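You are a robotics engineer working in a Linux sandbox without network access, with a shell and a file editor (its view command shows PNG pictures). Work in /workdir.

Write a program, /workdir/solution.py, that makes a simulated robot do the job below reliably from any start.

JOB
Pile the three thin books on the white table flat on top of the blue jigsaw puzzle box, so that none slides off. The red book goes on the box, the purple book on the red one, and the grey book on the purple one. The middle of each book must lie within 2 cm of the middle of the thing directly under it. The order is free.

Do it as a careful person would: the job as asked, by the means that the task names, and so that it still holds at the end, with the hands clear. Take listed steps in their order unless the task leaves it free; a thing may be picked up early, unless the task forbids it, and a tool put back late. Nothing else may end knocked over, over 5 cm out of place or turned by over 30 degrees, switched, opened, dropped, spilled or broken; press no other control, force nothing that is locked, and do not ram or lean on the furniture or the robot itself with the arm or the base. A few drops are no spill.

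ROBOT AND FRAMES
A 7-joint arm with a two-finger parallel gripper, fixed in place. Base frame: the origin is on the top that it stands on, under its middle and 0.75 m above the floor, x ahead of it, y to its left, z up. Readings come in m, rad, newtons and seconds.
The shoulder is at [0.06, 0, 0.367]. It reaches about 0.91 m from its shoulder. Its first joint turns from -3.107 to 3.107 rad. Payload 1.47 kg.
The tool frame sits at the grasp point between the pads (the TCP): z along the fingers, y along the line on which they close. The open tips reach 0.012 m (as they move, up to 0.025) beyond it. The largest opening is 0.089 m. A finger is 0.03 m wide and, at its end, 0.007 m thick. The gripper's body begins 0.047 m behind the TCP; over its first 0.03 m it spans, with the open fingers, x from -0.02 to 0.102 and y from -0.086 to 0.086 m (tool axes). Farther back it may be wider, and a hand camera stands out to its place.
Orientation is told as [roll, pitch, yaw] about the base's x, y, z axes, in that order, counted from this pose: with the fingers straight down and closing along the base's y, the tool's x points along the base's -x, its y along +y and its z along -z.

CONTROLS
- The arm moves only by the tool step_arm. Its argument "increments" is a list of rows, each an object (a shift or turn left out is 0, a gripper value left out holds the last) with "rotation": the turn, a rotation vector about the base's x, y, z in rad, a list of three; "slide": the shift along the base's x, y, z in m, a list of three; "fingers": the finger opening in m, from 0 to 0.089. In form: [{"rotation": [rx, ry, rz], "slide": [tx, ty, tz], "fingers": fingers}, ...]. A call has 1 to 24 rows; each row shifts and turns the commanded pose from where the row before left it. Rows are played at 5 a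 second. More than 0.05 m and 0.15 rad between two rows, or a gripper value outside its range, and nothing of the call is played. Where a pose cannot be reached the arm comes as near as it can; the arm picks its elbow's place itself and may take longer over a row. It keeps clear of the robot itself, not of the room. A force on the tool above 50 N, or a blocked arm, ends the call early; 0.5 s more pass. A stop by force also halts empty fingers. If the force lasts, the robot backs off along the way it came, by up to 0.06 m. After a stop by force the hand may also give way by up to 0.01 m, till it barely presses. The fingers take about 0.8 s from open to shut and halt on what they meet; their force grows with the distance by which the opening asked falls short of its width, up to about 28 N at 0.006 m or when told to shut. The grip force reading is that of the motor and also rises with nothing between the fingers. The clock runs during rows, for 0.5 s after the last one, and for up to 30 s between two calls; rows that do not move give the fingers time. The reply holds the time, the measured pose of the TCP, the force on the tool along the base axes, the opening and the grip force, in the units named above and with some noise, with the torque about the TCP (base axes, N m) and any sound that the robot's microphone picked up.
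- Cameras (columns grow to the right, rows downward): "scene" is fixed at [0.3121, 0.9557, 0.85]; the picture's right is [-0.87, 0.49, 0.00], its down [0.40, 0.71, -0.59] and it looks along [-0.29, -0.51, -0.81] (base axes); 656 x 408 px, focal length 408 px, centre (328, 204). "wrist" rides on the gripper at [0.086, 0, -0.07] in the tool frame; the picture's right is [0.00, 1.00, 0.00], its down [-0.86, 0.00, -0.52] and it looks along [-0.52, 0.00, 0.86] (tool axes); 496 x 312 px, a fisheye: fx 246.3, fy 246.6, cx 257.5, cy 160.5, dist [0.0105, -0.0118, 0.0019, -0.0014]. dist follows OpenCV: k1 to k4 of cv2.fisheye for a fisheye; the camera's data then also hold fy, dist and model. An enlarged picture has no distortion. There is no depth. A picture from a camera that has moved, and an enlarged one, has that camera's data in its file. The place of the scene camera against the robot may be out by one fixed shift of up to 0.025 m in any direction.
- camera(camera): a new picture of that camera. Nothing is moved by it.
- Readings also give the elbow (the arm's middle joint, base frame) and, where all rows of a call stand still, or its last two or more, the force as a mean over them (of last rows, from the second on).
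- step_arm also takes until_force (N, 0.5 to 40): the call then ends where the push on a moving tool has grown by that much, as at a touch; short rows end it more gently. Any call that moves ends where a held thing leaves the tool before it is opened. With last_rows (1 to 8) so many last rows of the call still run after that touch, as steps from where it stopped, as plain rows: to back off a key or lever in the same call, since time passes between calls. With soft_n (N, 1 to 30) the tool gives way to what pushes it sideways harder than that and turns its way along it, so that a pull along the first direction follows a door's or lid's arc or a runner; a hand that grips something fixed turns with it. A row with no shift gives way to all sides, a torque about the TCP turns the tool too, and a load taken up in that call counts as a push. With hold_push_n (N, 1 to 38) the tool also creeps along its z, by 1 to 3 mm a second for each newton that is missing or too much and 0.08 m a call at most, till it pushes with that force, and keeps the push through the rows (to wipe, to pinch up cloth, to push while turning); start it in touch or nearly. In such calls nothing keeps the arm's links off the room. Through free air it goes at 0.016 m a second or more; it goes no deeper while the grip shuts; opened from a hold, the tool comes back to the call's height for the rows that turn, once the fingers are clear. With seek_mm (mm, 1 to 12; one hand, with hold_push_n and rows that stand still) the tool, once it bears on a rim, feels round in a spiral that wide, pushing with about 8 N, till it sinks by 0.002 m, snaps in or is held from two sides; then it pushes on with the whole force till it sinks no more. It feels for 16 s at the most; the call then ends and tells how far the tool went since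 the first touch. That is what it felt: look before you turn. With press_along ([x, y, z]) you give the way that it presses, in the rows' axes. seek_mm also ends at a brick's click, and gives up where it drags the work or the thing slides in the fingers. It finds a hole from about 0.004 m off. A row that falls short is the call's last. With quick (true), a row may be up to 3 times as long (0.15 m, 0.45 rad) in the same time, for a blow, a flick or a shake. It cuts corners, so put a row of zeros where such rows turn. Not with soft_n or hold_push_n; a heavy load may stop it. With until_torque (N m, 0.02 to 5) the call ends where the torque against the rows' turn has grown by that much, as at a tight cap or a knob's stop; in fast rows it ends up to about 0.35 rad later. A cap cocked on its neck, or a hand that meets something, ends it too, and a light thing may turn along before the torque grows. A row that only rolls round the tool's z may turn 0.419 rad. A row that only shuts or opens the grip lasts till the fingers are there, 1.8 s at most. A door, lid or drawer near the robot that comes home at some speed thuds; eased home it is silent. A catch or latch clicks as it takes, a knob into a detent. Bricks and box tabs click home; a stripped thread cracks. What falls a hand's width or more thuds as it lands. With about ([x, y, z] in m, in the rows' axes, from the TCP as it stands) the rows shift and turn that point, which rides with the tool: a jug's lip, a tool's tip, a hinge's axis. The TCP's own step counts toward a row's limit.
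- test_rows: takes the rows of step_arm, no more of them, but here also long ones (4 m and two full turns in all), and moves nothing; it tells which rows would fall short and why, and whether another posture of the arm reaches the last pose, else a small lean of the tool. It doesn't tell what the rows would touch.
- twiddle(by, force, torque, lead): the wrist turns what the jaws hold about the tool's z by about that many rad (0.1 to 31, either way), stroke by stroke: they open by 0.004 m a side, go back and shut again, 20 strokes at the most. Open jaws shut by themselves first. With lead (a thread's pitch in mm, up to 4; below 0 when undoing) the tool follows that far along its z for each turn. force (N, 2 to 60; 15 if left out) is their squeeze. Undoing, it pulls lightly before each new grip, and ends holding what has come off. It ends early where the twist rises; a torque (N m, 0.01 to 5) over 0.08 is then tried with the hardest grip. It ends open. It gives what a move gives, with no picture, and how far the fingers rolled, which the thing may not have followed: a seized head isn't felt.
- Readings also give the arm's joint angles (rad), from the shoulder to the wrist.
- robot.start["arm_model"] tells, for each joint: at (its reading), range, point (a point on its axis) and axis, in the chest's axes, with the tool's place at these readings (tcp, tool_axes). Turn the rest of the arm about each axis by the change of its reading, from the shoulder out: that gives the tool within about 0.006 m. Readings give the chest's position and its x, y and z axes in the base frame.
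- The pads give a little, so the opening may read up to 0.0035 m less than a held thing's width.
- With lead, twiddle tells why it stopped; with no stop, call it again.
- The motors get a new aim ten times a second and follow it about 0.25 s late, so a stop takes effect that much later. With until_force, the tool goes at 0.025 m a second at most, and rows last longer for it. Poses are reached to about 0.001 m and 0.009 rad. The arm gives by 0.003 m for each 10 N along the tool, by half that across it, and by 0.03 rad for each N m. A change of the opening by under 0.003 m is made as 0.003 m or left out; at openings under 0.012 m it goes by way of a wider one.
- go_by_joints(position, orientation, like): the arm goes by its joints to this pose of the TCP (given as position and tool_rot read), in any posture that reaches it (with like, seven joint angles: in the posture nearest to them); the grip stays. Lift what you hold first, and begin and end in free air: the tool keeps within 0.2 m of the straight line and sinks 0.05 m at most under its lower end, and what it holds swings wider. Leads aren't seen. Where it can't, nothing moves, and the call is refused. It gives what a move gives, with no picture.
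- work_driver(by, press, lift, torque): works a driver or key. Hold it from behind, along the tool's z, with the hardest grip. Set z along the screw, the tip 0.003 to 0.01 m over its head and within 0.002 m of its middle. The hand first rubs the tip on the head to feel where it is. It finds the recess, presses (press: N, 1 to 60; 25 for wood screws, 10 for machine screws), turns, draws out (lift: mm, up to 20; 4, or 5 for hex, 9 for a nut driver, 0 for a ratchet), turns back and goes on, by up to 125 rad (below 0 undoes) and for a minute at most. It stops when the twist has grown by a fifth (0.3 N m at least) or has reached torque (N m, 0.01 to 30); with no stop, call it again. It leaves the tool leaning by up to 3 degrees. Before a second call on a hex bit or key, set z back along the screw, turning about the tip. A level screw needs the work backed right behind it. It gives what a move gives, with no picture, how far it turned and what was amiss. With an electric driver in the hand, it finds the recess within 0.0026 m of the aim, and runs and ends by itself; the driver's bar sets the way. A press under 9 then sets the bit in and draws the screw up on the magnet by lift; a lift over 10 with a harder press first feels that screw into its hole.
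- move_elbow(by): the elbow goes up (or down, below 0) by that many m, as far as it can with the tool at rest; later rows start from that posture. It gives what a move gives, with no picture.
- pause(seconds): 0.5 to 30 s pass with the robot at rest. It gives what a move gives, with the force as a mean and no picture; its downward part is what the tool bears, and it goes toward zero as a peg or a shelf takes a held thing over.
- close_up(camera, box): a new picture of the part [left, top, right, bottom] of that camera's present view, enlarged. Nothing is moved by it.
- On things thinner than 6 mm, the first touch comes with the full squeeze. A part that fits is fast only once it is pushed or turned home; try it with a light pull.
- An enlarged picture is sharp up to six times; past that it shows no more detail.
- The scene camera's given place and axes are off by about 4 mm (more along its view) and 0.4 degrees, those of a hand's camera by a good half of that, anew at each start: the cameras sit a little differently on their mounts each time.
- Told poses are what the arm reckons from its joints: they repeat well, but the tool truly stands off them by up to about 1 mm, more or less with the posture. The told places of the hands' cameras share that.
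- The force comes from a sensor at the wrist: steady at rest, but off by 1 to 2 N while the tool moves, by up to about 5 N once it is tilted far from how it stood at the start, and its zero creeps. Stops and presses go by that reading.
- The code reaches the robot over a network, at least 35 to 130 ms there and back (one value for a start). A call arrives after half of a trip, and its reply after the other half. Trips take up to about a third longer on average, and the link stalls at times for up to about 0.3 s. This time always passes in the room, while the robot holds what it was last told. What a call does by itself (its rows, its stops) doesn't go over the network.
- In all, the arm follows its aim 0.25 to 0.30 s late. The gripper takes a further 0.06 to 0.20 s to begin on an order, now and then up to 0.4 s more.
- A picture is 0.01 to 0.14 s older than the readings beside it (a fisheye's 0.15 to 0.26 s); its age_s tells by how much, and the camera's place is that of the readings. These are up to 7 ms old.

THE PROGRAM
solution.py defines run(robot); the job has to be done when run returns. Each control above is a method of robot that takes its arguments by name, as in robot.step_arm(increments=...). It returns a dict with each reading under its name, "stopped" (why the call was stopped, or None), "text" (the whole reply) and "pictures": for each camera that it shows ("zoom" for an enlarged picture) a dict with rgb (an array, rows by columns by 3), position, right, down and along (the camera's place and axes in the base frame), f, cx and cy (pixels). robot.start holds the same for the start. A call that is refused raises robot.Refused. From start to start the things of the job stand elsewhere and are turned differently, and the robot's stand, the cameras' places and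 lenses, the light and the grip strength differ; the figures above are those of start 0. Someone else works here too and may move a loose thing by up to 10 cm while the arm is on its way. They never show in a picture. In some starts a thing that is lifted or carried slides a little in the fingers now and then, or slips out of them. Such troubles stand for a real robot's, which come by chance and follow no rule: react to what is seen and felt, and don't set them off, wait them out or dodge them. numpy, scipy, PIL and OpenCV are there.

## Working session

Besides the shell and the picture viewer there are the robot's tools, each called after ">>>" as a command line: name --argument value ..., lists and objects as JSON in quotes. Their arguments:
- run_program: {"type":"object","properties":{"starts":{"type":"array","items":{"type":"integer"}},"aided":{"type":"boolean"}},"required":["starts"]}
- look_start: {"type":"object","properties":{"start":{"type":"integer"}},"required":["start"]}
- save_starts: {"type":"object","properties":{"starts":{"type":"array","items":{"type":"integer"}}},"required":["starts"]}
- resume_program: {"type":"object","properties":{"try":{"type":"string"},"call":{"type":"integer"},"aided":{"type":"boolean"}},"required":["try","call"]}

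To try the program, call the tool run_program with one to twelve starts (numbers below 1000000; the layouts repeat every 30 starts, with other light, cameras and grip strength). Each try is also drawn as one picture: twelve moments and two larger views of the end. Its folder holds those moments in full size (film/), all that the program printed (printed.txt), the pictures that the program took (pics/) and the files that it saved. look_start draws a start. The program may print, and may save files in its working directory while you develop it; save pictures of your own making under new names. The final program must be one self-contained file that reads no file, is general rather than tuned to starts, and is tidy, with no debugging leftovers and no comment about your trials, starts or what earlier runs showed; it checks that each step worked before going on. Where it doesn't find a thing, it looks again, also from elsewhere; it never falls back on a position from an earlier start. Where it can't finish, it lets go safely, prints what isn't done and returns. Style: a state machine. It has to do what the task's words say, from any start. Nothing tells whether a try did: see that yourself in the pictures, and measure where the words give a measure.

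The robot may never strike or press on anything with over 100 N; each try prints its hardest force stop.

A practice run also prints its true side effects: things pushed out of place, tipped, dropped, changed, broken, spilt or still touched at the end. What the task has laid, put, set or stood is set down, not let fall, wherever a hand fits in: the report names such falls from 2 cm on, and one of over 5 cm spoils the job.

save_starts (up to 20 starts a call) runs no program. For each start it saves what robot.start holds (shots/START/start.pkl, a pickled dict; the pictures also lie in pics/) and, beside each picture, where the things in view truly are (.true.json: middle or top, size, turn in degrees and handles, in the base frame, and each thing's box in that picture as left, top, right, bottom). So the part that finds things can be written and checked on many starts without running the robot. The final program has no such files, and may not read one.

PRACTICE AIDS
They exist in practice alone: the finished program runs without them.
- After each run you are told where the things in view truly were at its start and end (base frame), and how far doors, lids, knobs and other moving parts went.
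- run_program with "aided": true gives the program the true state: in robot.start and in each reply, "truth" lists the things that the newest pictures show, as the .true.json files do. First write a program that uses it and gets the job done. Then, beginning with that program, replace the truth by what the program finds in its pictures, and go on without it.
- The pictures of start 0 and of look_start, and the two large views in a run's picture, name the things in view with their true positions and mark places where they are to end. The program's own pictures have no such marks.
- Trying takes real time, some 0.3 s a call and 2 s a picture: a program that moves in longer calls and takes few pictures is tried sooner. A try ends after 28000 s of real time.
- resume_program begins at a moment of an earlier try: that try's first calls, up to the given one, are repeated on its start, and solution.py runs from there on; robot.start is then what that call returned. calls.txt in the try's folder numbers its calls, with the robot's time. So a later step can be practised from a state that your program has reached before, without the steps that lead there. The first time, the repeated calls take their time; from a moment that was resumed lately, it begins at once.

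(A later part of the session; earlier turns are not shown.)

View /workdir/dev/a.png

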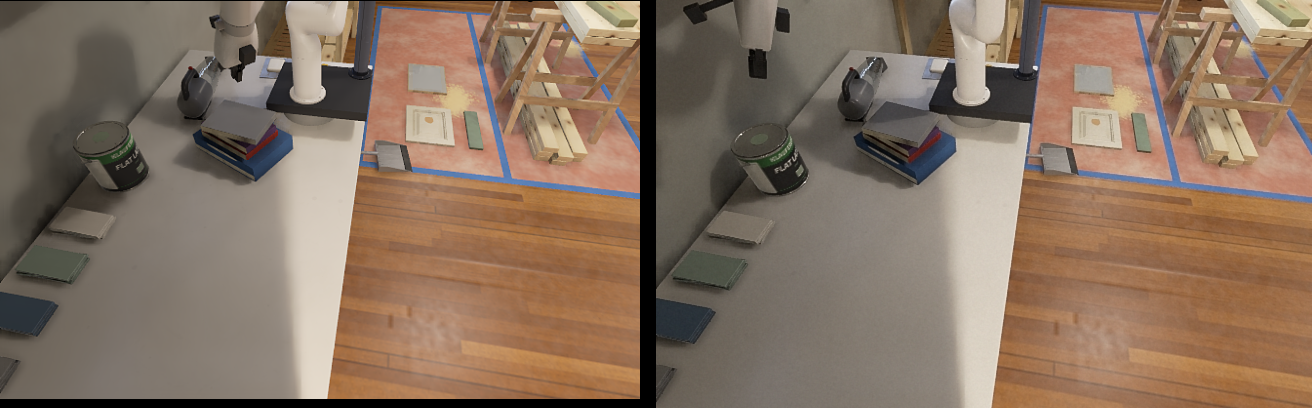

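```bash
cd /workdir; ls; wc -l src/*.py; cat src/10_model.py src/20_room.py
```

```text
__pycache__
dev
pics
runs
shots
solution.py
src
start0
  224 src/10_model.py
  120 src/20_room.py
  294 src/30_vision.py
  294 src/40_plan.py
   71 src/50_arm.py
  143 src/60_eyes.py
  294 src/70_job.py
 1440 total
"""Pile three books on the jigsaw box: red, then purple, then grey.

A book is too wide to be gripped from above. So each one is slid, under the fingertips, until it juts
out over the table's edge, taken there with a level hand, laid on the pile with the gripped strip
jutting out, and slid to the middle. A state machine runs these steps and checks each of them.
"""
import collections
import copy
import itertools

import cv2
import numpy as np
from scipy.ndimage import gaussian_filter1d, grey_opening, maximum_filter
from scipy.spatial.transform import Rotation

# ---------------------------------------------------------------- geometry

UP, LEVEL = np.array([0.0, 0.0, 1.0]), np.array([1.0, 1.0, 0.0])
TOOL_DOWN = np.diag([-1.0, 1.0, -1.0])


def rot(axis, angle):
    """Rotation matrices about the x (0), y (1) or z (2) axis."""
    angle = np.asarray(angle, float)
    i, j = (axis + 1) % 3, (axis + 2) % 3
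    r = np.zeros(angle.shape + (3, 3))
    r[..., axis, axis] = 1
    r[..., i, i] = r[..., j, j] = np.cos(angle)
    r[..., j, i] = np.sin(angle)
    r[..., i, j] = -np.sin(angle)
    return r


def wrap(angle, period=2 * np.pi):
    return (angle + period / 2) % period - period / 2


def direction(angle):
    return np.array([np.cos(angle), np.sin(angle), 0.0])


def bearing(v):
    return np.arctan2(v[1], v[0])


def flat_distance(a, b):
    return float(np.hypot(a[0] - b[0], a[1] - b[1]))


def turn_between(r_from, r_to):
    return Rotation.from_matrix(r_to @ r_from.T).as_rotvec()


def turned(vector):
    return Rotation.from_rotvec(vector).as_matrix()


def level_hand(heading, side):
    """Tool axes with level fingers that close vertically; side 1 has the camera on their left."""
    return rot(2, heading) @ np.array([[0, 0, 1.0], [side, 0, 0], [0, side, 0]])


def hanging_hand(heading, lean):
    """Tool axes with the fingers down, leaning out along a heading, and the camera on that side."""
    return rot(2, heading) @ rot(1, -lean) @ np.diag([1.0, -1.0, -1.0])


class Block:
    """A cuboid; its axes are its length, width and height."""

    def __init__(self, centre, size, yaw=0.0):
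        self.centre = np.array(centre, float)
        self.half = np.array(size, float) / 2
        self.axes = rot(2, yaw)

    @property
    def yaw(self):
        return bearing(self.axes[:, 0])

    @property
    def top(self):
        return self.centre[2] + self.half[2]

    @property
    def bottom(self):
        return self.centre[2] - self.half[2]

    def posed(self, centre, axes):
        other = copy.copy(self)
        other.centre, other.axes = np.array(centre, float), axes
        return other

    def moved(self, shift):
        return self.posed(self.centre + shift, self.axes)

    def local(self, points):
        return (points - self.centre) @ self.axes

    def grid(self, xs, ys, zs):
        """Points given as fractions of the half sizes."""
        return self.centre + (np.array(list(itertools.product(xs, ys, zs))) * self.half) @ self.axes.T

    def distance(self, points):
        d = np.abs(self.local(points)) - self.half
        return np.linalg.norm(np.maximum(d, 0), axis=-1) + np.minimum(d.max(-1), 0)

    def inset(self, points):
        """How far points lie inside the outline, seen from above."""
        return (self.half[:2] - np.abs(self.local(points)[..., :2])).min(-1)

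    def hides(self, eye, points, grow):
        start, ray = self.local(eye), (points - eye) @ self.axes + 1e-9
        a, b = (-self.half - grow - start) / ray, (self.half + grow - start) / ray
        near, far = np.minimum(a, b).max(-1), np.maximum(a, b).min(-1)
        return (near < far) & (near < 1) & (far > 0)


class Thing(Block):
    """A book or the box, with its colour as `likeness` takes it."""

    def __init__(self, name, size, colour):
        super().__init__([0, 0, size[2] / 2], size)
        self.name, self.colour = name, colour

    def lying(self, xy, yaw, floor):
        return self.posed([xy[0], xy[1], floor + self.half[2]], rot(2, yaw))


BOX = Thing("jigsaw box", (0.27, 0.19, 0.06), (131, 35, 0.22))
BOOKS = (Thing("red book", (0.2, 0.148, 0.023), (-9, 22, 0.36)),
         Thing("purple book", (0.2, 0.136, 0.023), (50, 40, 0.16)),
         Thing("grey book", (0.19, 0.146, 0.022), None))
PILE = (BOX,) + BOOKS
FLOOR_COLOUR = (-46, 25, 0.24)

# ---------------------------------------------------------------- the arm

SHOULDER = np.array([0.06, 0.0, 0.367])
UPPER_ARM = np.array([0.0525, 0.0, 0.293])
FOREARM = np.array([-0.0775, 0.0, 0.3425])
WRIST_TO_TCP = np.array([-0.076, 0.0, 0.2468])
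JOINT_LIMITS = np.array([[-2.9, 2.9], [-1.9, 1.9], [-2.9, 2.9], [0.75, 2.85],
                         [-2.85, 2.85], [-1.0, 2.45], [-2.9, 2.9]])
HAND_CAMERA = np.array([0.086, 0.0, -0.07])
OPEN = 0.089
LINK_BALLS = {
    "upper": [(-0.045, 0, -0.08, 0.058), (0, 0.015, -0.01, 0.06), (0, -0.04, 0, 0.053)],
    "elbow": [(0, -0.08, 0, 0.053), (-0.035, -0.082, 0.04, 0.045), (-0.07, -0.078, 0.08, 0.047),
              (-0.0775, -0.04, 0.09, 0.046), (-0.0775, 0.004, 0.1, 0.05), (-0.0775, 0, 0.14, 0.046)],
    "fore": [(0, 0, -0.16, 0.05), (0, -0.05, -0.11, 0.04), (0, -0.08, -0.055, 0.04), (0, -0.075, 0, 0.05),
             (0, -0.03, 0, 0.047)],
    "wrist": [(0, 0.005, 0, 0.053), (-0.04, 0, 0.02, 0.05), (-0.076, 0, -0.018, 0.048), (-0.076, 0, 0.04, 0.044)],
}


def forward(q):
    """Origin and axes of the links and the tool, for one posture or many."""
    q = np.asarray(q, float)
    r3 = rot(2, q[..., 0]) @ rot(1, q[..., 1]) @ rot(2, q[..., 2])
    r4 = r3 @ rot(1, q[..., 3])
    r5 = r4 @ rot(2, q[..., 4])
    r6 = r5 @ rot(1, q[..., 5])
    elbow = SHOULDER + r3 @ UPPER_ARM
    wrist = elbow + r4 @ FOREARM
    return {"upper": (elbow, r3), "elbow": (elbow, r4), "fore": (wrist, r5), "wrist": (wrist, r6),
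            "tool": (wrist + r6 @ WRIST_TO_TCP, r6 @ rot(2, q[..., 6] + np.pi))}


def postures(position, axes):
    """Elbow-up postures that reach a tool pose, solved in closed form for many angles of joint 7."""
    q7 = np.linspace(-2.85, 2.85, 191)
    r6 = axes @ rot(2, -q7 - np.pi)
    reach = position - r6 @ WRIST_TO_TCP - SHOULDER
    a, b = np.linalg.norm(UPPER_ARM), np.linalg.norm(FOREARM)
    straight = np.arctan2(UPPER_ARM[0], UPPER_ARM[2]) - np.arctan2(FOREARM[0], FOREARM[2])
    found = []
    with np.errstate(invalid="ignore"):
        q4 = straight + np.arccos(((reach ** 2).sum(1) - a * a - b * b) / (2 * a * b))
        in4 = rot(1, -q4) @ UPPER_ARM + FOREARM
        in6 = np.einsum("nji,nj->ni", r6, reach)
        spread = np.arccos(in4[:, 2] / np.hypot(in6[:, 0], in6[:, 2]))
        for branch in (1, -1):
            q6 = wrap(branch * spread - np.arctan2(in6[:, 0], in6[:, 2]))
            in5 = np.einsum("nij,nj->ni", rot(1, q6), in6)
            q5 = wrap(np.arctan2(0, in4[:, 0]) - np.arctan2(in5[:, 1], in5[:, 0]))
            r3 = r6 @ rot(1, -q6) @ rot(2, -q5) @ rot(1, -q4)
            for s in (1, -1):
                q1 = np.arctan2(s * r3[:, 1, 2], s * r3[:, 0, 2])
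                q3 = np.arctan2(s * r3[:, 2, 1], -s * r3[:, 2, 0])
                found.append(np.stack([q1, s * np.arccos(r3[:, 2, 2]), q3, q4, q5, q6, q7], 1))
    q = np.concatenate(found)
    return q[((q > JOINT_LIMITS[:, 0]) & (q < JOINT_LIMITS[:, 1])).all(1) & (np.abs(q[:, 2]) < 1.5)]


def fingertip(opening):
    """How far the tips reach beyond the TCP."""
    return np.sqrt(0.055 ** 2 - (opening / 2 - 0.009) ** 2) - 0.03


def hand_balls(opening):
    """Balls (x, y, z, radius) that make up the hand, in tool axes; the twelve of the pads come first."""
    tip, pad, knuckle = fingertip(opening), opening / 2, 0.0545 + 0.37 * opening
    balls = [(x, s * (pad + 0.0035), tip - back, 0.0035)
             for s in (1, -1) for x in (0.0125, -0.0125) for back in (0.0025, 0.019, 0.035)]
    for s in (1, -1):
        balls += [(0, s * (pad + 0.007), tip - 0.016, 0.007), (0, s * (pad + 0.009), tip - 0.033, 0.009),
                  (0, s * (pad + 0.018), tip - 0.054, 0.017), (0, s * (knuckle - 0.009), -0.047, 0.009),
                  (0, s * (knuckle - 0.014), -0.066, 0.011), (0, s * 0.031, -0.069, 0.023),
                  (0, s * 0.022, -0.098, 0.031), (0, s * 0.012, -0.128, 0.039)]
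    balls += [(0, 0, -0.069, 0.023), (0, 0, -0.165, 0.042), (0, -0.045, -0.163, 0.014),
              (0.09, 0, -0.076, 0.021), (0.058, 0, -0.098, 0.014), (-0.052, 0, -0.095, 0.03)]
    return np.array(balls)


def placed_balls(origin, axes, balls):
    balls = np.asarray(balls, float)
    return origin[..., None, :] + balls[:, :3] @ np.swapaxes(axes, -1, -2), balls[:, 3]


def link_balls(q):
    frames = forward(q)
    parts = [placed_balls(*frames[name], balls) for name, balls in LINK_BALLS.items()]
    return np.concatenate([c for c, _ in parts], -2), np.concatenate([r for _, r in parts])

# ---------------------------------------------------------------- the room

STAND = [Block((-0.005, 0.04, 0.05), (0.29, 0.36, 0.1)), Block((0.06, 0, 0.25), (0.14, 0.14, 0.38)),
         Block((-0.11, 0.17, 0.6), (0.07, 0.07, 1.2))]
FREE_DEPTH = 0.6  # the table is free this far in from its front edge; behind that stand other things
TABLE_DEPTH = 0.85
CLUTTER_HEIGHT = 0.17
ROOM_BEHIND = 0.18  # how far the arm may go behind its stand, along the table


class Room:
    """What is known of the table and of the things on it."""

    def __init__(self):
        self.things = {}
        self.out = self.along = self.offset = None
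        self.furniture = [Block((0, 0, CLUTTER_HEIGHT - 0.5), (4, 4, 1))]

    def set_edge(self, out, offset):
        self.out, self.offset = out, offset
        along = np.cross(UP, out)
        self.along = along * np.sign(sum(thing.centre @ along for thing in self.things.values()))

        def slab(depth, place, top):
            centre = self.point(place + 2, depth + 2) + UP * (top - 2)
            return Block(centre, (4, 4, 4), bearing(out))

        self.furniture = [slab(0, -2, 0), slab(FREE_DEPTH, -2, CLUTTER_HEIGHT), slab(TABLE_DEPTH, -2, 2),
                          slab(-2, -4 - ROOM_BEHIND, 2)]

    def point(self, place, depth):
        return self.along * place + self.out * (self.offset - depth)

    def depth(self, points):
        return self.offset - points @ self.out

    def in_work_area(self, points):
        free = (STAND[0].inset(points) < -0.04) & (np.linalg.norm(points, axis=-1) < 1.0)
        if self.out is None:
            return free
        return free & (self.depth(points) > 0) & (self.depth(points) < FREE_DEPTH) & (points @ self.along > 0)

    def others(self, *things):
        names = [thing.name for thing in things]
        return [thing for thing in self.things.values() if thing.name not in names]

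    def obstacles(self, *but):
        return self.furniture + STAND + self.others(*but)

    def under(self, thing):
        """The thing that another lies flat on, or None."""
        return next((other for other in self.others(thing)
                     if abs(other.top - thing.bottom) < 0.003 and other.inset(thing.centre) > 0), None)

    def riders(self, thing):
        """The things that are piled on a thing."""
        above = [other for other in self.others(thing) if self.under(other) is thing]
        return above + [rider for other in above for rider in self.riders(other)]

    def pile(self):
        """The box and what is piled on it, from the top down."""
        box = self.things[BOX.name]
        return sorted([box] + self.riders(box), key=lambda thing: -thing.top)

    def footing(self, thing, points):
        """How far points lie inside the outline of what a thing lies on."""
        support = self.under(thing)
        return self.depth(points) if support is None else support.inset(points)

    def is_free(self, thing):
        """Whether a thing can be where it is without reaching into another."""
        steps = np.linspace(-0.85, 0.85, 9)
        return all(other.distance(thing.grid(steps, steps, [0])).min() > -0.002 for other in self.others(thing))

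    def lookouts(self, scene):
        """Points from above which the hand camera sees all of the place where the work is."""
        if self.out is not None:
            return [self.point(place, depth) for depth in (0.08, 0.38) for place in (0.28, 0.5, 0.7)]
        middle = scene.eye - scene.axes[:, 2] * scene.eye[2] / scene.axes[2, 2]
        return [middle] + [middle + 0.15 * direction(angle) for angle in np.arange(4) * np.pi / 2]

    def move(self, thing, target):
        """Put a thing to a new place, with what is piled on it."""
        for rider in self.riders(thing):
            self.things[rider.name] = held_at(in_tool(rider, (thing.centre, thing.axes)), (target.centre, target.axes))
        self.things[thing.name] = target

    def with_thing(self, thing):
        other = copy.copy(self)
        other.things = {**self.things, thing.name: thing}
        return other


def gap(centres, radii, blocks):
    """The least distance between balls and blocks."""
    return np.min([(block.distance(centres) - radii).min(-1) for block in blocks], axis=0)


def hand_gap(pose, opening, blocks):
    return gap(*placed_balls(*pose, hand_balls(opening)), blocks)


def held_at(held, pose):
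    """Where a thing, given in tool axes, is when the tool has this pose."""
    return held.posed(pose[0] + pose[1] @ held.centre, pose[1] @ held.axes)


def in_tool(thing, pose):
    return thing.posed((thing.centre - pose[0]) @ pose[1], pose[1].T @ thing.axes)


def tool_at(held, thing):
    """The pose of the tool that puts a thing, given in tool axes, to a place."""
    axes = thing.axes @ held.axes.T
    return thing.centre - axes @ held.centre, axes


def shifted(pose, shift):
    return pose[0] + shift, pose[1]
```

```bash
cd /workdir; cat src/30_vision.py
```

```text
# ---------------------------------------------------------------- vision


class View:
    """A picture, with its camera and the parts of the robot that stand in the way."""

    def __init__(self, picture, reading, shift=0.0):
        self.eye = np.array(picture["position"], float) + shift
        self.axes = np.array([picture["right"], picture["down"], picture["along"]], float).T
        self.focal = np.array([picture["f"], picture.get("fy", picture["f"])])
        self.middle = np.array([picture["cx"], picture["cy"]]) - 0.5
        self.fisheye = picture.get("dist") if picture.get("model") == "fisheye" else None
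        self.image = np.log(cv2.GaussianBlur(np.asarray(picture["rgb"], np.float32), (0, 0), 0.6) + 6)
        q = np.array(reading["joint angles"])
        hand = placed_balls(*forward(q)["tool"], hand_balls(reading["gripper_width"]))
        parts = (([SHOULDER], [0.14]), link_balls(q), hand)
        centres, radii = (np.concatenate(column) for column in zip(*parts))
        radii = np.maximum(radii + 0.002, 0.01)
        apart = np.linalg.norm(centres - self.eye, axis=1) > radii + 0.025
        self.balls = centres[apart] - self.eye, radii[apart]

    def project(self, points):
        """Pixels of the points, and whether they lie in the picture."""
        d = (points - self.eye) @ self.axes
        off_axis = np.arctan2(np.hypot(d[..., 0], d[..., 1]), d[..., 2])
        if self.fisheye is None:
            plane = d[..., :2] / np.maximum(d[..., 2:], 1e-6)
        else:
            radius = off_axis * np.polyval([*self.fisheye[::-1], 1], off_axis ** 2)
            plane = d[..., :2] * (radius / (np.hypot(d[..., 0], d[..., 1]) + 1e-9))[..., None]
        pixels = self.middle + self.focal * plane
        inside = (pixels > 1).all(-1) & (pixels < np.array(self.image.shape[1::-1]) - 2).all(-1)
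        return pixels, inside & (off_axis < 0.98)

    def colours(self, points):
        """Log colours at the points, which come in two or more dimensions."""
        pixels = np.clip(self.project(points)[0], -9, 9999).astype(np.float32)
        rows = pixels.reshape(-1, pixels.shape[-2], 2)
        colours = cv2.remap(self.image, rows, None, cv2.INTER_LINEAR, borderMode=cv2.BORDER_REPLICATE)
        return colours.reshape(points.shape)

    def sees(self, points, blocks, grow=0.002):
        seen = self.project(points)[1]
        rays = (points[seen] - self.eye).astype(np.float32)
        length = np.linalg.norm(rays, axis=1, keepdims=True)
        centres, radii = self.balls
        along = (rays / length) @ centres.T.astype(np.float32)
        hidden = ((along > np.sqrt((centres ** 2).sum(1) - (radii + grow) ** 2)) & (along < length)).any(1)
        for block in blocks:
            hidden |= block.hides(self.eye, points[seen], np.array([grow, grow, -0.002]))
        seen[seen] = ~hidden
        return seen


def ramp(value, low, high):
    return np.clip((value - low) / (high - low), 0, 1)


def likeness(colours, colour):
    """How well log colours match (hue, hue tolerance, least saturation), from 0 to 1; None is grey."""
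    red, blue = colours[..., 0] - colours[..., 1], colours[..., 2] - colours[..., 1]
    saturation = np.hypot(red, blue)
    if colour is None:
        return ramp(saturation, 0.27, 0.17) * ramp(colours[..., 1], np.log(40), np.log(60))
    hue, tolerance, least = colour
    off = np.abs(wrap(np.degrees(np.arctan2(blue, red)) - hue, 360))
    return ramp(off, tolerance * 1.2, tolerance * 0.8) * ramp(saturation, least * 0.7, least * 1.3)


def edge_strength(view, points, normal, shifts):
    """Step in colour across short pieces of an edge (pieces by samples by 3), for each shift along its normal.

    Returns the step, from 0 to 1, and the log colours on the inner and on the outer side.
    """
    ends = view.project(points[:, [0, -1]])[0]
    run = ends[:, 1] - ends[:, 0]
    across = view.project(points[:, 0] + 0.001 * normal)[0] - ends[:, 0]
    per_mm = np.abs(run[:, 0] * across[:, 1] - run[:, 1] * across[:, 0]) / np.linalg.norm(run, axis=1)
    pixel = np.clip(0.001 / (per_mm + 1e-6), 0.0008, 0.006)

    def beside(pixels):
        offsets = shifts + pixels * pixel[:, None]
        return view.colours(points[:, None] + offsets[..., None, None] * normal).mean(2)

    step = np.linalg.norm(beside(1) - beside(-1), axis=-1)
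    per_pixel = pixel.mean() / (shifts[1] - shifts[0])
    step -= grey_opening(step, (1, 1 + 2 * int(4 * per_pixel)))  # the soft rims of shadows don't count
    return step / (maximum_filter(step, (1, 1 + 2 * int(2.5 * per_pixel))) + 0.07), beside(-2.8), beside(2.8)


def outline_pieces(thing, view, blocks, shifts):
    """The visible pieces of a thing's level edges: (axis, sign, place along the edge, is top, strengths)."""
    pieces = []
    for axis, sign in itertools.product((0, 1), (1, -1)):
        normal, along = sign * thing.axes[:, axis], thing.axes[:, 1 - axis]
        count = round(thing.half[1 - axis] / 0.011)
        places = np.linspace(-1, 1, count * 7).reshape(count, 7) * (thing.half[1 - axis] - 0.008)
        beyond = sign * thing.local(view.eye)[axis] - thing.half[axis]
        for level in (1, -1) if beyond > 0.04 else (1,):
            middle = thing.centre + normal * thing.half[axis] + level * thing.half[2] * thing.axes[:, 2]
            points = middle + places[..., None] * along
            seen = view.sees(points + 0.003 * UP, blocks).all(1)
            if seen.any():
                strengths, inner, outer = edge_strength(view, points[seen], normal, shifts)
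                like = likeness(inner, thing.colour)
                strengths = strengths * (like if level == 1 else 0.6)
                if thing.colour and (level == -1 or beyond < -0.02):
                    strengths = strengths * (1 - 0.7 * likeness(outer, thing.colour))
                pieces += [(axis, sign, p, level == 1, s) for p, s in zip(places[seen].mean(1), strengths)]
    return pieces


def refine(thing, views, blocks, span=0.015):
    """Shift and turn a thing in its plane until its edges match the views; returns it and a score from 0 to 1."""
    for reach in (span, min(span, 0.008), 0.004):
        shifts = np.arange(-reach - 0.012, reach + 0.0121, 0.0005)
        pieces = [piece for view in views for piece in outline_pieces(thing, view, blocks, shifts)]
        if len({piece[0] for piece in pieces}) < 2:
            return thing, 0.0
        axis, sign, place, is_top, strengths = (np.array(column) for column in zip(*pieces))
        moves = np.arange(-reach, reach + 1e-6, 0.0005)
        turns = np.linspace(-1, 1, 41) * min(7 * reach, 0.25)
        grows = np.array([-0.002, -0.001, 0, 0.001])  # a thing may look a little smaller or larger than it is
        swing = np.where(axis == 0, -place, place)
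        offsets = sign[:, None, None] * (moves + swing[:, None, None] * turns[:, None])
        index = np.rint((offsets + grows[:, None, None, None] - shifts[0]) / 0.0005).astype(int)
        fit = gaussian_filter1d(strengths, 1.0, axis=1)[np.arange(len(pieces))[:, None, None],
                                                        np.clip(index, 0, len(shifts) - 1)]
        sums = [sum(np.sqrt(1 + fit[:, (axis == a) & (sign == s)].sum(1)) for s in (1, -1)) for a in (0, 1)]
        totals = sums[0].max(-1) + sums[1].max(-1) - 2e4 * grows[:, None] ** 2
        grow, turn = np.unravel_index(totals.argmax(), totals.shape)
        best = np.array([total[grow, turn].argmax() for total in sums])
        thing = thing.posed(thing.centre + thing.axes[:, :2] @ moves[best], thing.axes @ rot(2, turns[turn]))
    matched = ramp(fit[grow, np.arange(len(pieces)), turn, best[axis]], 0.15, 0.45)
    least = min(matched[is_top & (axis == a)].sum() for a in (0, 1))
    edges = matched[is_top].sum() / (is_top.sum() + 2) * ramp(least, 0.5, 3)
    return thing, float(edges * face_match(thing, views, blocks))


def face_match(thing, views, blocks):
    """The share of a thing's visible top that is plain and of its colour."""
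    steps = np.linspace(-0.85, 0.85, 13)
    points = thing.grid(steps, steps, [1])
    patches = points[:, None] + np.array([[-1, -1], [-1, 1], [1, -1], [1, 1]]) @ thing.axes[:, :2].T * 0.004
    shares = []
    for view in views:
        colours = view.colours(patches)[view.sees(points, blocks)]
        plain = ramp(np.ptp(colours.mean(2), axis=1), 0.3, 0.15)
        shares += list(plain * likeness(colours.mean(1), thing.colour))
    return sum(shares) / max(len(shares), 20)


def stray_area(thing, view, blocks, harmless=()):
    """How much of a thing's top, as far as it should show, has another colour that no harmless view shows too."""
    cell = 0.005
    points = thing.grid(*(np.arange(0.008 - half, half - 0.007, cell) / half for half in thing.half[:2]), [1])

    def wrong(view):
        return likeness(view.colours(points[None])[0], thing.colour) < 0.2

    stray = view.sees(points, blocks, 0.012) & wrong(view)
    for other in harmless:
        stray &= ~(other.sees(points, blocks) & wrong(other))
    return stray.sum() * cell ** 2


def top_view(view, centre, radius, height, blocks, cell):
    """A level plane as seen from above: its points, log colours and which of them the view shows."""
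    steps = np.arange(-round(radius / cell), round(radius / cell) + 1) * cell
    x, y = np.meshgrid(centre[0] + steps, centre[1] + steps)
    points = np.stack([x, y, np.full_like(x, height)], -1)
    return points, view.colours(points), view.sees(points, blocks)


def guesses(thing, view, blocks, centre, radius, allowed):
    """The likeliest poses of a thing at its present height, within a radius of a centre."""
    cell = 0.005
    points, colours, seen = top_view(view, centre, radius + 0.18, thing.top, blocks, cell)
    size, half = len(points), np.rint(thing.half[:2] / cell).astype(int)
    layers = np.dstack([colours, likeness(colours, thing.colour) * seen]).astype(np.float32)
    seen = cv2.erode(seen.astype(np.float32), np.ones((3, 3)))
    scores, yaws = np.zeros((size, size), np.float32), np.zeros((size, size))
    for degrees in range(0, 180, 4):
        warp = cv2.getRotationMatrix2D(((size - 1) / 2,) * 2, degrees, 1)
        view_layers, valid = (cv2.warpAffine(layer, warp, (size, size)) for layer in (layers, seen))
        colours, like = view_layers[..., :3], view_layers[..., 3]
        strength, weight = 0, 2.0
        for axis in (0, 1):
            third = 2 * half[1 - axis] // 3
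            piece = (1, third) if axis == 0 else (third, 1)
            step = cv2.blur(np.roll(colours, 1, 1 - axis) - np.roll(colours, -1, 1 - axis), piece)
            step = np.sqrt(np.einsum("ijk,ijk->ij", step, step))
            shown, inner = cv2.blur(valid, piece) > 0.9, cv2.blur(like, piece)
            for sign in (1, -1):
                cue = step / (step + 0.1) * shown * np.roll(inner, 2 * sign, 1 - axis)
                for place in (-third, 0, third):
                    shift = ((-sign * half[axis], place), (1 - axis, axis))
                    strength = strength + np.roll(cue, *shift)
                    weight = weight + np.roll(shown, *shift)
        face = tuple(int(h) for h in 2 * half - 3)
        rough = np.abs(cv2.Laplacian(colours[..., 1], -1, ksize=3)) > 0.6
        filled = cv2.blur(like * ~rough, face) / np.maximum(cv2.blur(valid, face), 0.3)
        score = cv2.warpAffine((strength / weight * np.minimum(filled, 1) ** 2).astype(np.float32), warp,
                               (size, size), flags=cv2.INTER_LINEAR | cv2.WARP_INVERSE_MAP)
        yaws[score > scores] = np.radians(degrees)
        scores = np.maximum(scores, score)
    near = np.hypot(points[..., 0] - centre[0], points[..., 1] - centre[1]) < radius
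    peaks = np.argwhere(near & allowed(points) & (scores > 0.08) & (scores == maximum_filter(scores, 7)))
    peaks = sorted(map(tuple, peaks), key=lambda peak: -scores[peak])[:5]
    return [thing.lying(points[peak], thing.yaw + wrap(yaws[peak] - thing.yaw, np.pi), thing.bottom) for peak in peaks]


def by_colour(thing, view, blocks):
    """Where a partly covered thing is by the patches of its colour, seen from above; it stays if they allow."""
    cell = 0.003
    points, colours, seen = top_view(view, thing.centre, 0.3, thing.top, blocks, cell)
    size, face = len(points), tuple(int(n) for n in 2 * np.floor(thing.half[:2] / cell) - 1)
    evidence = np.float32(2 * likeness(colours, thing.colour) - 1) * cv2.erode(np.uint8(seen), np.ones((3, 3)))
    away = np.linalg.norm((points - thing.centre) * LEVEL, axis=-1)
    best = (-np.inf, thing)
    for turn in np.radians(range(-90, 90, 2)):
        warp = cv2.getRotationMatrix2D(((size - 1) / 2,) * 2, np.degrees(thing.yaw + turn), 1)
        area = cv2.boxFilter(cv2.warpAffine(evidence, warp, (size, size)), -1, face, normalize=False) * cell ** 2
        area = cv2.warpAffine(area, warp, (size, size), flags=cv2.INTER_LINEAR | cv2.WARP_INVERSE_MAP)
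        change = away + 0.08 * abs(turn)
        gain = np.where(away < 0.13, area - 0.008 * change - 0.0003 * (change > 0.001), -np.inf)
        if gain.max() > best[0]:
            best = (gain.max(), thing.lying(points.reshape(-1, 3)[gain.argmax()], thing.yaw + turn, thing.bottom))
    return best[1]


def rough_edge(views, things):
    """The straight line with the table and the things inside it and the floor outside: (outward, offset) or None."""
    cell, spots, votes = 0.004, [], []
    for view in views:
        points, colours, seen = top_view(view, view.eye, 0.3, 0.0, things + STAND, cell)
        floor, table = (cv2.erode(np.float32(likeness(colours, colour) * seen), np.ones((2, 2), np.uint8))
                        for colour in (FLOOR_COLOUR, None))
        _, patches, sizes, _ = cv2.connectedComponentsWithStats(np.uint8(floor > 0.3))
        floor *= sizes[patches, cv2.CC_STAT_AREA] * cell ** 2 > 0.005
        vote = table * (cv2.dilate(floor, np.ones((15, 15), np.uint8)) > 0.5) - 8 * floor
        spots.append(points[np.abs(vote) > 0.1])
        votes.append(vote[np.abs(vote) > 0.1])
    spots, votes = np.concatenate(spots), np.concatenate(votes)
    inner = np.array([thing.centre for thing in things] + [SHOULDER])
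    lines = []
    for angle in np.radians(np.arange(0, 360, 0.5)):
        out = direction(angle)
        least = (inner @ out).max()
        sums, offsets = np.histogram(np.maximum(spots @ out, least), 100, (least, least + 0.2), weights=votes)
        inside = np.cumsum(sums)
        lines.append((inside.max(), out, offsets[inside.argmax() + 1]))
    _, out, offset = max(lines, key=lambda line: line[0])
    floor_area = (votes[spots @ out > offset] < 0).sum() * cell ** 2
    return (out, offset) if floor_area > 0.02 else None


def fine_edge(views, blocks, out, offset):
    """The table's edge, fitted to the pieces of it that show from nearly above: (outward, offset) or None."""
    for reach, swing in ((0.012, 0.05), (0.004, 0.01)):
        along, shifts = np.cross(UP, out), np.arange(-reach - 0.025, reach + 0.0251, 0.0005)
        places, strengths = [], []
        for view in views:
            steps = view.eye @ along + np.linspace(-0.24, 0.24, 80 * 3).reshape(80, 3)
            points = out * offset + steps[..., None] * along
            seen = view.sees(points, blocks).all(1)
            if seen.any() and abs(view.eye @ out - offset) < 0.15:
                step, inner, outer = edge_strength(view, points[seen], out, shifts)
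                places += list(steps[seen].mean(1))
                strengths += list(step * likeness(inner, None) * (0.2 + 0.8 * likeness(outer, FLOOR_COLOUR)))
        if not places:
            return None
        middle, places = np.mean(places), np.array(places) - np.mean(places)
        moves, turns = np.arange(-reach, reach, 0.0005), np.linspace(-swing, swing, 41)
        index = np.rint((moves - places[:, None, None] * turns[:, None] - shifts[0]) / 0.0005).astype(int)
        fit = gaussian_filter1d(np.array(strengths), 3, axis=1)[np.arange(len(places))[:, None, None],
                                                                np.clip(index, 0, len(shifts) - 1)]
        turn, move = np.unravel_index(fit.sum(0).argmax(), fit.shape[1:])
        on_edge = out * (offset + moves[move]) + along * middle
        out = rot(2, turns[turn]) @ out
        offset = on_edge @ out
    matched = places[fit[:, turn, move] > 0.3]
    return (out, offset) if len(matched) > 8 and np.std(matched) > 0.07 else None


def camera_shift(view, pairs):
    """The shift of a camera that brings things, as it saw them, to where they are known to be."""
    normal, pull = 0.003 * np.eye(3), np.zeros(3)
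    for seen, known in pairs:
        ray = seen.centre - view.eye
        across = np.eye(3) - np.outer(ray, ray) / (ray @ ray)
        normal, pull = normal + across, pull + across @ (known.centre - seen.centre)
    return np.linalg.solve(normal, pull)
```

```bash
cd /workdir; cat src/40_plan.py
```

```text
# ---------------------------------------------------------------- planning

EDGE_DEPTH = 0.028  # how far inside the table's edge the middle of a book stays when it is slid out
LEAST_GRIP, MOST_GRIP = 0.026, 0.035  # the depth of the pads on a book
FINGER_ROOM = 0.008  # between the lower finger and the edge that the book juts out over
LAY_TILT = np.radians(5)
GRASP_OPENING, RELEASE_OPENING = 0.055, 0.058

Pick = collections.namedtuple("Pick", "book way posture")  # the book at the edge, the hand's way, its first posture


def posture_costs(pose, blocks):
    """The postures at a pose that keep the links clear, and how awkward each is."""
    q = postures(*pose)
    if not len(q):
        return q, np.zeros(0)
    room = gap(*link_balls(q), blocks)
    to_limit = np.minimum(q - JOINT_LIMITS[:, 0], JOINT_LIMITS[:, 1] - q)
    costs = 0.4 * q[:, 2] ** 2 + 0.1 * q[:, 4] ** 2 + (ramp(to_limit, 0.4, 0) ** 2).sum(1) + 2 * ramp(room, 0.06, 0.015) ** 2
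    return q[room > 0.015], costs[room > 0.015]


def track(poses, blocks, start=None):
    """A smooth run of postures through closely spaced poses, or None."""
    q, costs = posture_costs(poses[0], blocks) if start is None else (np.array([start]), np.zeros(1))
    layers, links = [q], []
    for pose in poses[1:]:
        q, own = posture_costs(pose, blocks)
        if not len(q) or not len(layers[-1]):
            return None
        steps = np.abs(q[:, None] - layers[-1])
        totals = costs + 8 * (steps ** 2).sum(-1) + np.where(steps.max(-1) > 0.45, np.inf, 0)
        layers.append(q)
        links.append(totals.argmin(1))
        costs = totals.min(1) + own
    if not np.isfinite(costs).any():
        return None
    chosen = [costs.argmin()]
    for link in reversed(links):
        chosen.append(link[chosen[-1]])
    return [layer[i] for layer, i in zip(layers, reversed(chosen))]


def between(*poses, step=0.035, turn=0.12):
    """Evenly spaced poses along straight legs."""
    out = [poses[0]]
    for (p0, r0), (p1, r1) in zip(poses, poses[1:]):
        spin = turn_between(r0, r1)
        count = int(np.ceil(max(np.linalg.norm(p1 - p0) / step, np.linalg.norm(spin) / turn, 1e-6)))
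        out += [(p0 + (p1 - p0) * k / count, turned(spin * k / count) @ r0) for k in range(1, count + 1)]
    return out


def stacked(poses):
    return np.array([pose[0] for pose in poses]), np.array([pose[1] for pose in poses])


def plan_travel(start, goal, opening, blocks):
    """Postures between which the empty hand goes freely, by its joints, from one posture to another."""
    def free(a, b):
        q = np.linspace(a, b, 12 + int(25 * np.abs(b - a).max()))
        room = np.minimum(gap(*link_balls(q), blocks), hand_gap(forward(q)["tool"], opening, blocks))
        from_ends = np.minimum(*(np.abs(q - end).max(1) for end in (a, b)))
        return (room > np.minimum(0.03, min(room[0], room[-1]) - 0.004 + 0.03 * from_ends)).all()

    def raised(q):
        found = [q]
        for rise, inward in ((0.07, 0), (0.15, 0), (0.1, 0.08), (0.2, 0.1), (0.15, -0.08)):
            position, axes = forward(q)["tool"]
            options = posture_costs((position + UP * rise - direction(q[0]) * inward, axes), blocks)[0]
            if len(options):
                found.append(options[np.abs(options - q).sum(1).argmin()])
        return found

    ups, downs = [q for q in raised(start) if free(start, q)], [q for q in raised(goal) if free(q, goal)]
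    upright = [np.array([q[0], 0.1, q[2], 1.8, 0, 0.7, q[6]]) for q in (start, goal)]
    middles = [[], upright[:1], upright[1:], [np.mean(upright, 0)], upright]
    routes = [[start, up] + middle + [down, goal] for up in ups for down in downs for middle in middles]
    for route in sorted(routes, key=lambda r: np.linalg.norm(np.diff(r, axis=0), axis=1).sum()):
        if all(free(a, b) for a, b in zip(route[1:-2], route[2:-1])):
            return [b for a, b in zip(route, route[1:]) if np.abs(b - a).max() > 1e-6]
    return None


def plan_looks(target, height, blocks, swing=0.0):
    """Postures, best first, from which the hand camera looks down on a point."""
    found = []
    for lean, off in itertools.product(np.radians([21, 10, 32, 0, 43, 55]), np.radians(range(-90, 91, 30))):
        heading = bearing(target - SHOULDER) + off
        axes = hanging_hand(heading, lean)
        eye = target + height * (UP - np.tan(lean - np.radians(21)) * direction(heading))
        pose = eye - axes @ HAND_CAMERA, axes
        if hand_gap(pose, OPEN, blocks) > 0.03:
            q, costs = posture_costs(pose, blocks)
            if len(q):
                cost = costs.min() + 4 * abs(lean - np.radians(21)) + 0.4 * abs(off - swing)
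                found.append((cost, q[costs.argmin()]))
    return [q for _, q in sorted(found, key=lambda option: option[0])]


def slide_is_free(room, book, target, margin=0.006):
    """Whether a book can slide straight to a target without meeting a thing, and lie there with a margin."""
    steps = np.linspace(-1, 1, 13)
    rim = np.r_[book.grid(steps, [-1, 1], [0]), book.grid([-1, 1], steps, [0])]
    shifts = np.linspace(0 * UP, target.centre - book.centre, 2 + int(flat_distance(book.centre, target.centre) / 0.015))
    blocks = [block for block in room.obstacles(book, *room.riders(book)) if block.top > book.centre[2]]
    room_left = gap(rim + shifts[:, None], 0.0, blocks)
    return (room_left > min(0.006, room_left[0] - 0.002)).all() and room_left[-1] > margin


def plan_slide(room, book, target):
    """How shut fingertips on a book slide it to a target: (posture above it, pose at the touch) or None."""
    shift, riders = target.centre - book.centre, room.riders(book)
    spots = book.grid(np.linspace(-0.8, 0.8, 17), np.linspace(-0.75, 0.75, 13), [1])
    usable = np.minimum(room.footing(book, spots), room.footing(book, spots + shift)) > 0.035
    for rider in riders:
        usable &= rider.inset(spots) < -0.024
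    spots = spots[usable]
    if not len(spots):
        return None
    blocks = room.obstacles(book, *riders)
    radial = bearing(book.centre + shift / 2 - SHOULDER)
    options = itertools.product(np.radians([10, 0, 22, 35, 48]), np.radians(range(-90, 91, 30)), (0, 0.03, 0.06))
    for lean, off, nearer in sorted(options, key=lambda o: 2 * abs(o[0] - 0.17) + 0.5 * abs(o[1]) + 20 * o[2]):
        axes = hanging_hand(radial + off, lean)
        spot = spots[np.linalg.norm(spots - book.centre + nearer * direction(radial), axis=1).argmin()]
        touch = spot - axes @ np.array([-0.015 if lean else 0.0, 0, fingertip(0.0)]), axes
        way = between(shifted(touch, 0.05 * UP), touch, shifted(touch, shift), shifted(touch, shift + 0.05 * UP))
        if (hand_gap(stacked(way), 0.0, blocks).min() > 0.012
                and all(hand_gap(touch, 0.0, [rider]) > 0.006 for rider in riders)):
            run = track(way, blocks)
            if run is not None and min(q[3] for q in run) > 0.9 and max(q[3] for q in run) < 2.75:
                return run[0], touch
    return None


def grasp_way(room, book, quarter, slant, offset):
    """The poses (above, before, at) of a level hand that takes a book by a jutting side, or None.

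    `quarter` picks the side, `slant` turns the fingers from square to it, `offset` shifts them along it.
    """
    heading = book.yaw + quarter * np.pi / 2
    inward, fingers = direction(heading), direction(heading + slant)
    axes = level_hand(heading + slant, np.sign(np.cross(UP, fingers) @ (room.out + 0.1 * room.along)))
    position = book.centre + offset * np.cross(UP, inward)
    corners = position + fingertip(0.023) * fingers + np.outer([-0.016, 0.016], axes[:, 0])
    reach = ((corners - book.centre) @ inward).max() + book.half[quarter % 2]
    back = max((room.depth(corners).max() + FINGER_ROOM) / -(inward @ room.out), reach - MOST_GRIP)
    if reach - back < LEAST_GRIP:
        return None
    pose = position - back * inward, axes
    before = shifted(pose, -fingers * (reach - back + 0.018) / np.cos(slant))
    way = [shifted(before, 0.11 * UP), before, pose]
    poses = stacked(between(*way, step=0.015))
    if (hand_gap(poses, GRASP_OPENING, room.obstacles(book)).min() < 0.006
            or hand_gap(poses, GRASP_OPENING, [book]).min() < 0.004):
        return None
    return way if len(postures(*pose)) and track(between(*way[::-1]), room.obstacles(book)) else None


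class Laying:
    """One way to lay a held book on a support: the tool's pose as the book touches, and the way out afterwards.

    The book's far side goes down first. `quarter` and `skew` turn it against the support, `sideways` shifts it
    along the support's edge, and the hand leaves along its fingers (`back_out`) or square to that edge.
    """

    def __init__(self, held, support, quarter, skew, sideways, back_out):
        grip = held.local(np.zeros(3))[:2]
        axis = np.argmax(np.abs(grip) - held.half[:2])
        heading = support.yaw + quarter * np.pi / 2 + skew
        inward, across = direction(heading), direction(heading + np.pi / 2)
        yaw = heading - axis * np.pi / 2 + np.pi * (grip[axis] > 0)
        book = held.lying(support.centre + sideways * across, yaw, support.top)
        pads = placed_balls(*tool_at(held, book), hand_balls(0.023)[:12])[0]
        depth = book.inset(pads).max()
        backs = np.arange(0, 0.25, 0.001)
        outside = support.inset(pads - backs[:, None, None] * inward).max(1) < -FINGER_ROOM - 0.003
        self.book = book = book.moved(-backs[outside.argmax()] * inward)
        self.margin = support.inset(book.centre)
        self.cost = 1.2 * (quarter % 2 != axis) + 4 * abs(skew) + 12 * abs(sideways) + 0.05 * back_out
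        hinge, tilt = book.centre + inward * book.half[axis] - UP * book.half[2], turned(LAY_TILT * across)
        self.pose = tool_at(held, book.posed(hinge + tilt @ (book.centre - hinge), tilt @ book.axes))
        fingers = direction(bearing(self.pose[1][:, 2]))
        self.hover = shifted(self.pose, 0.025 * UP)
        self.away = shifted(self.pose, -(depth + 0.017) * (fingers / (fingers @ inward) if back_out else inward))
        self.clear = shifted(self.away, 0.09 * UP)

    def fits(self, blocks, slack):
        way = self.hover, self.pose, self.away, self.clear
        return (self.margin > 0.02 - slack and len(postures(*self.pose)) > 0
                and hand_gap(stacked(between(*way, step=0.015)), RELEASE_OPENING, blocks).min() > 0.007 - slack
                and track(between(*way), blocks) is not None)


def plan_carry(room, held, pose, laying, start=None):
    """Postures that carry a held book, level and low over the table, from a pose to above its support."""
    blocks = room.obstacles(held)
    steps = np.linspace(-1, 1, 7)
    points = held.grid(steps, steps, [-1, 1])
    points = np.c_[points, np.zeros(len(points))]
    for extra in (0.0, 0.03, 0.075):
        height = max(laying.hover[0][2] + extra, pose[0][2])
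        ends = [shifted(end, UP * (height - end[0][2])) for end in (pose, laying.hover)]
        straight = between(*ends)
        outward = direction(bearing(ends[0][0] + ends[1][0] - 2 * SHOULDER))
        for bow in (0.0, -0.06, 0.06):
            bends = np.sin(np.linspace(0, np.pi, len(straight)))
            across = [shifted(step, bow * bend * outward) for step, bend in zip(straight, bends)]
            if (hand_gap(stacked(across), 0.023, blocks).min() < 0.018
                    or gap(*placed_balls(*stacked(across), points), blocks).min() < 0.014):
                continue
            poses = between(pose, ends[0])[:-1] + across + between(ends[1], laying.hover)[1:]
            rest = between(laying.hover, laying.pose, laying.away)[1:]
            run = track(poses + rest, blocks, start)
            if run is not None:
                return run[:len(poses)]
    return None


def plan_layings(room, held, support, slack=0.0):
    """The best few ways to lay a held book on a support; `slack` narrows the margins that they keep."""
    choices = itertools.product(range(4), np.radians([0, -12, 12, -25, 25]), (0, -0.035, 0.035), (False, True))
    layings = sorted((Laying(held, support, *choice) for choice in choices), key=lambda laying: laying.cost)
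    return list(itertools.islice((laying for laying in layings if laying.fits(room.obstacles(held), slack)), 6))


def plan_transfer(room, held, pose, layings, start=None):
    """The first of some layings that a held book can be carried to from a pose: (laying, postures) or None."""
    for laying in layings:
        run = plan_carry(room, held, pose, laying, start)
        if run is not None:
            return laying, run
    return None


def plan_route(room, book, target):
    """The places, one or two, by which a book slides to a target, or None."""
    if slide_is_free(room, book, target):
        return [target]
    spots = [book.lying(room.point(place, depth), book.yaw, 0.0)
             for place in np.arange(0.2, 0.8, 0.04) for depth in np.arange(0.05, FREE_DEPTH - 0.1, 0.04)]
    spots.sort(key=lambda spot: flat_distance(book.centre, spot.centre) + flat_distance(spot.centre, target.centre))
    return next(([spot, target] for spot in spots if flat_distance(spot.centre, SHOULDER) < 0.72
                 and slide_is_free(room, spot, target) and slide_is_free(room, book, spot)), None)


def plan_pick(room, book, support, straight=True):
    """Where on the table's edge to take a book, and how, so that it can be laid down: a Pick or None."""
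    here = book.centre @ room.along
    places = [(-1.0, book)] if room.depth(book.centre) < 0.065 else []
    for place in here + np.arange(-0.7, 0.6, 0.02):
        target = book.lying(room.point(place, EDGE_DEPTH), book.yaw, 0.0)
        if 0.15 < place < 0.65 and slide_is_free(room, book if straight else target, target, 0.02):
            places.append((1.5 * abs(place - here), target))
    quarters = [quarter for quarter in range(4) if direction(book.yaw + quarter * np.pi / 2) @ room.out < -0.55]
    grips = itertools.product(quarters, np.radians([0, 15, -15, 28, -28, 38, -38, 48, -48]), (0, 0.03, -0.03))
    options = sorted(((cost + 0.6 * (grip[0] % 2 == 0) + 0.8 * abs(grip[1]) + 12 * abs(grip[2]), i, grip)
                      for grip in grips for i, (cost, _) in enumerate(places)), key=lambda option: option[0])
    layings, failures, least, best = {}, collections.Counter(), np.inf, None
    for cost, i, grip in options:
        hopeless = grip in layings and (not layings[grip] or cost + layings[grip][0].cost >= least)
        way = None if hopeless or cost >= least or failures[grip] > 2 else grasp_way(room, places[i][1], *grip)
        if way is None:
            continue
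        held = in_tool(places[i][1], way[-1])
        if grip not in layings:
            layings[grip] = plan_layings(room, held, support)
        transfer = plan_transfer(room, held, way[-1], [each for each in layings[grip] if cost + each.cost < least])
        if transfer is None:
            failures[grip] += 1
        else:
            backward, blocks = between(*way[::-1]), room.obstacles(book)
            run = track(backward, blocks, transfer[1][0]) or track(backward, blocks)
            least, best = cost + transfer[0].cost, Pick(places[i][1], way, run[-1])
    return best


def plan_making_room(room, book, support):
    """A slide of another book after which this one can be piled: that book at its new place, or None."""
    options = []
    if support.name != BOX.name:
        options += [support.moved(0.045 * direction(support.yaw + quarter * np.pi / 2)) for quarter in (1, 3, 0, 2)]
    loose = [other for other in room.others(book, BOX) if room.under(other) is None]
    options += [other.moved(along * room.along - inward * room.out)
                for along, inward in ((0.08, 0), (-0.08, 0), (0, 0.1), (0.1, 0.1), (-0.1, 0.1), (0, 0.2)) for other in loose]
    for target in options:
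        other = room.things[target.name]
        if (room.footing(other, target.centre) > 0.022 and slide_is_free(room, other, target)
                and flat_distance(target.centre, SHOULDER) < 0.8 and plan_slide(room, other, target)):
            trial = room.with_thing(target)
            if plan_pick(trial, book, trial.things[support.name]):
                return target
    return None
```

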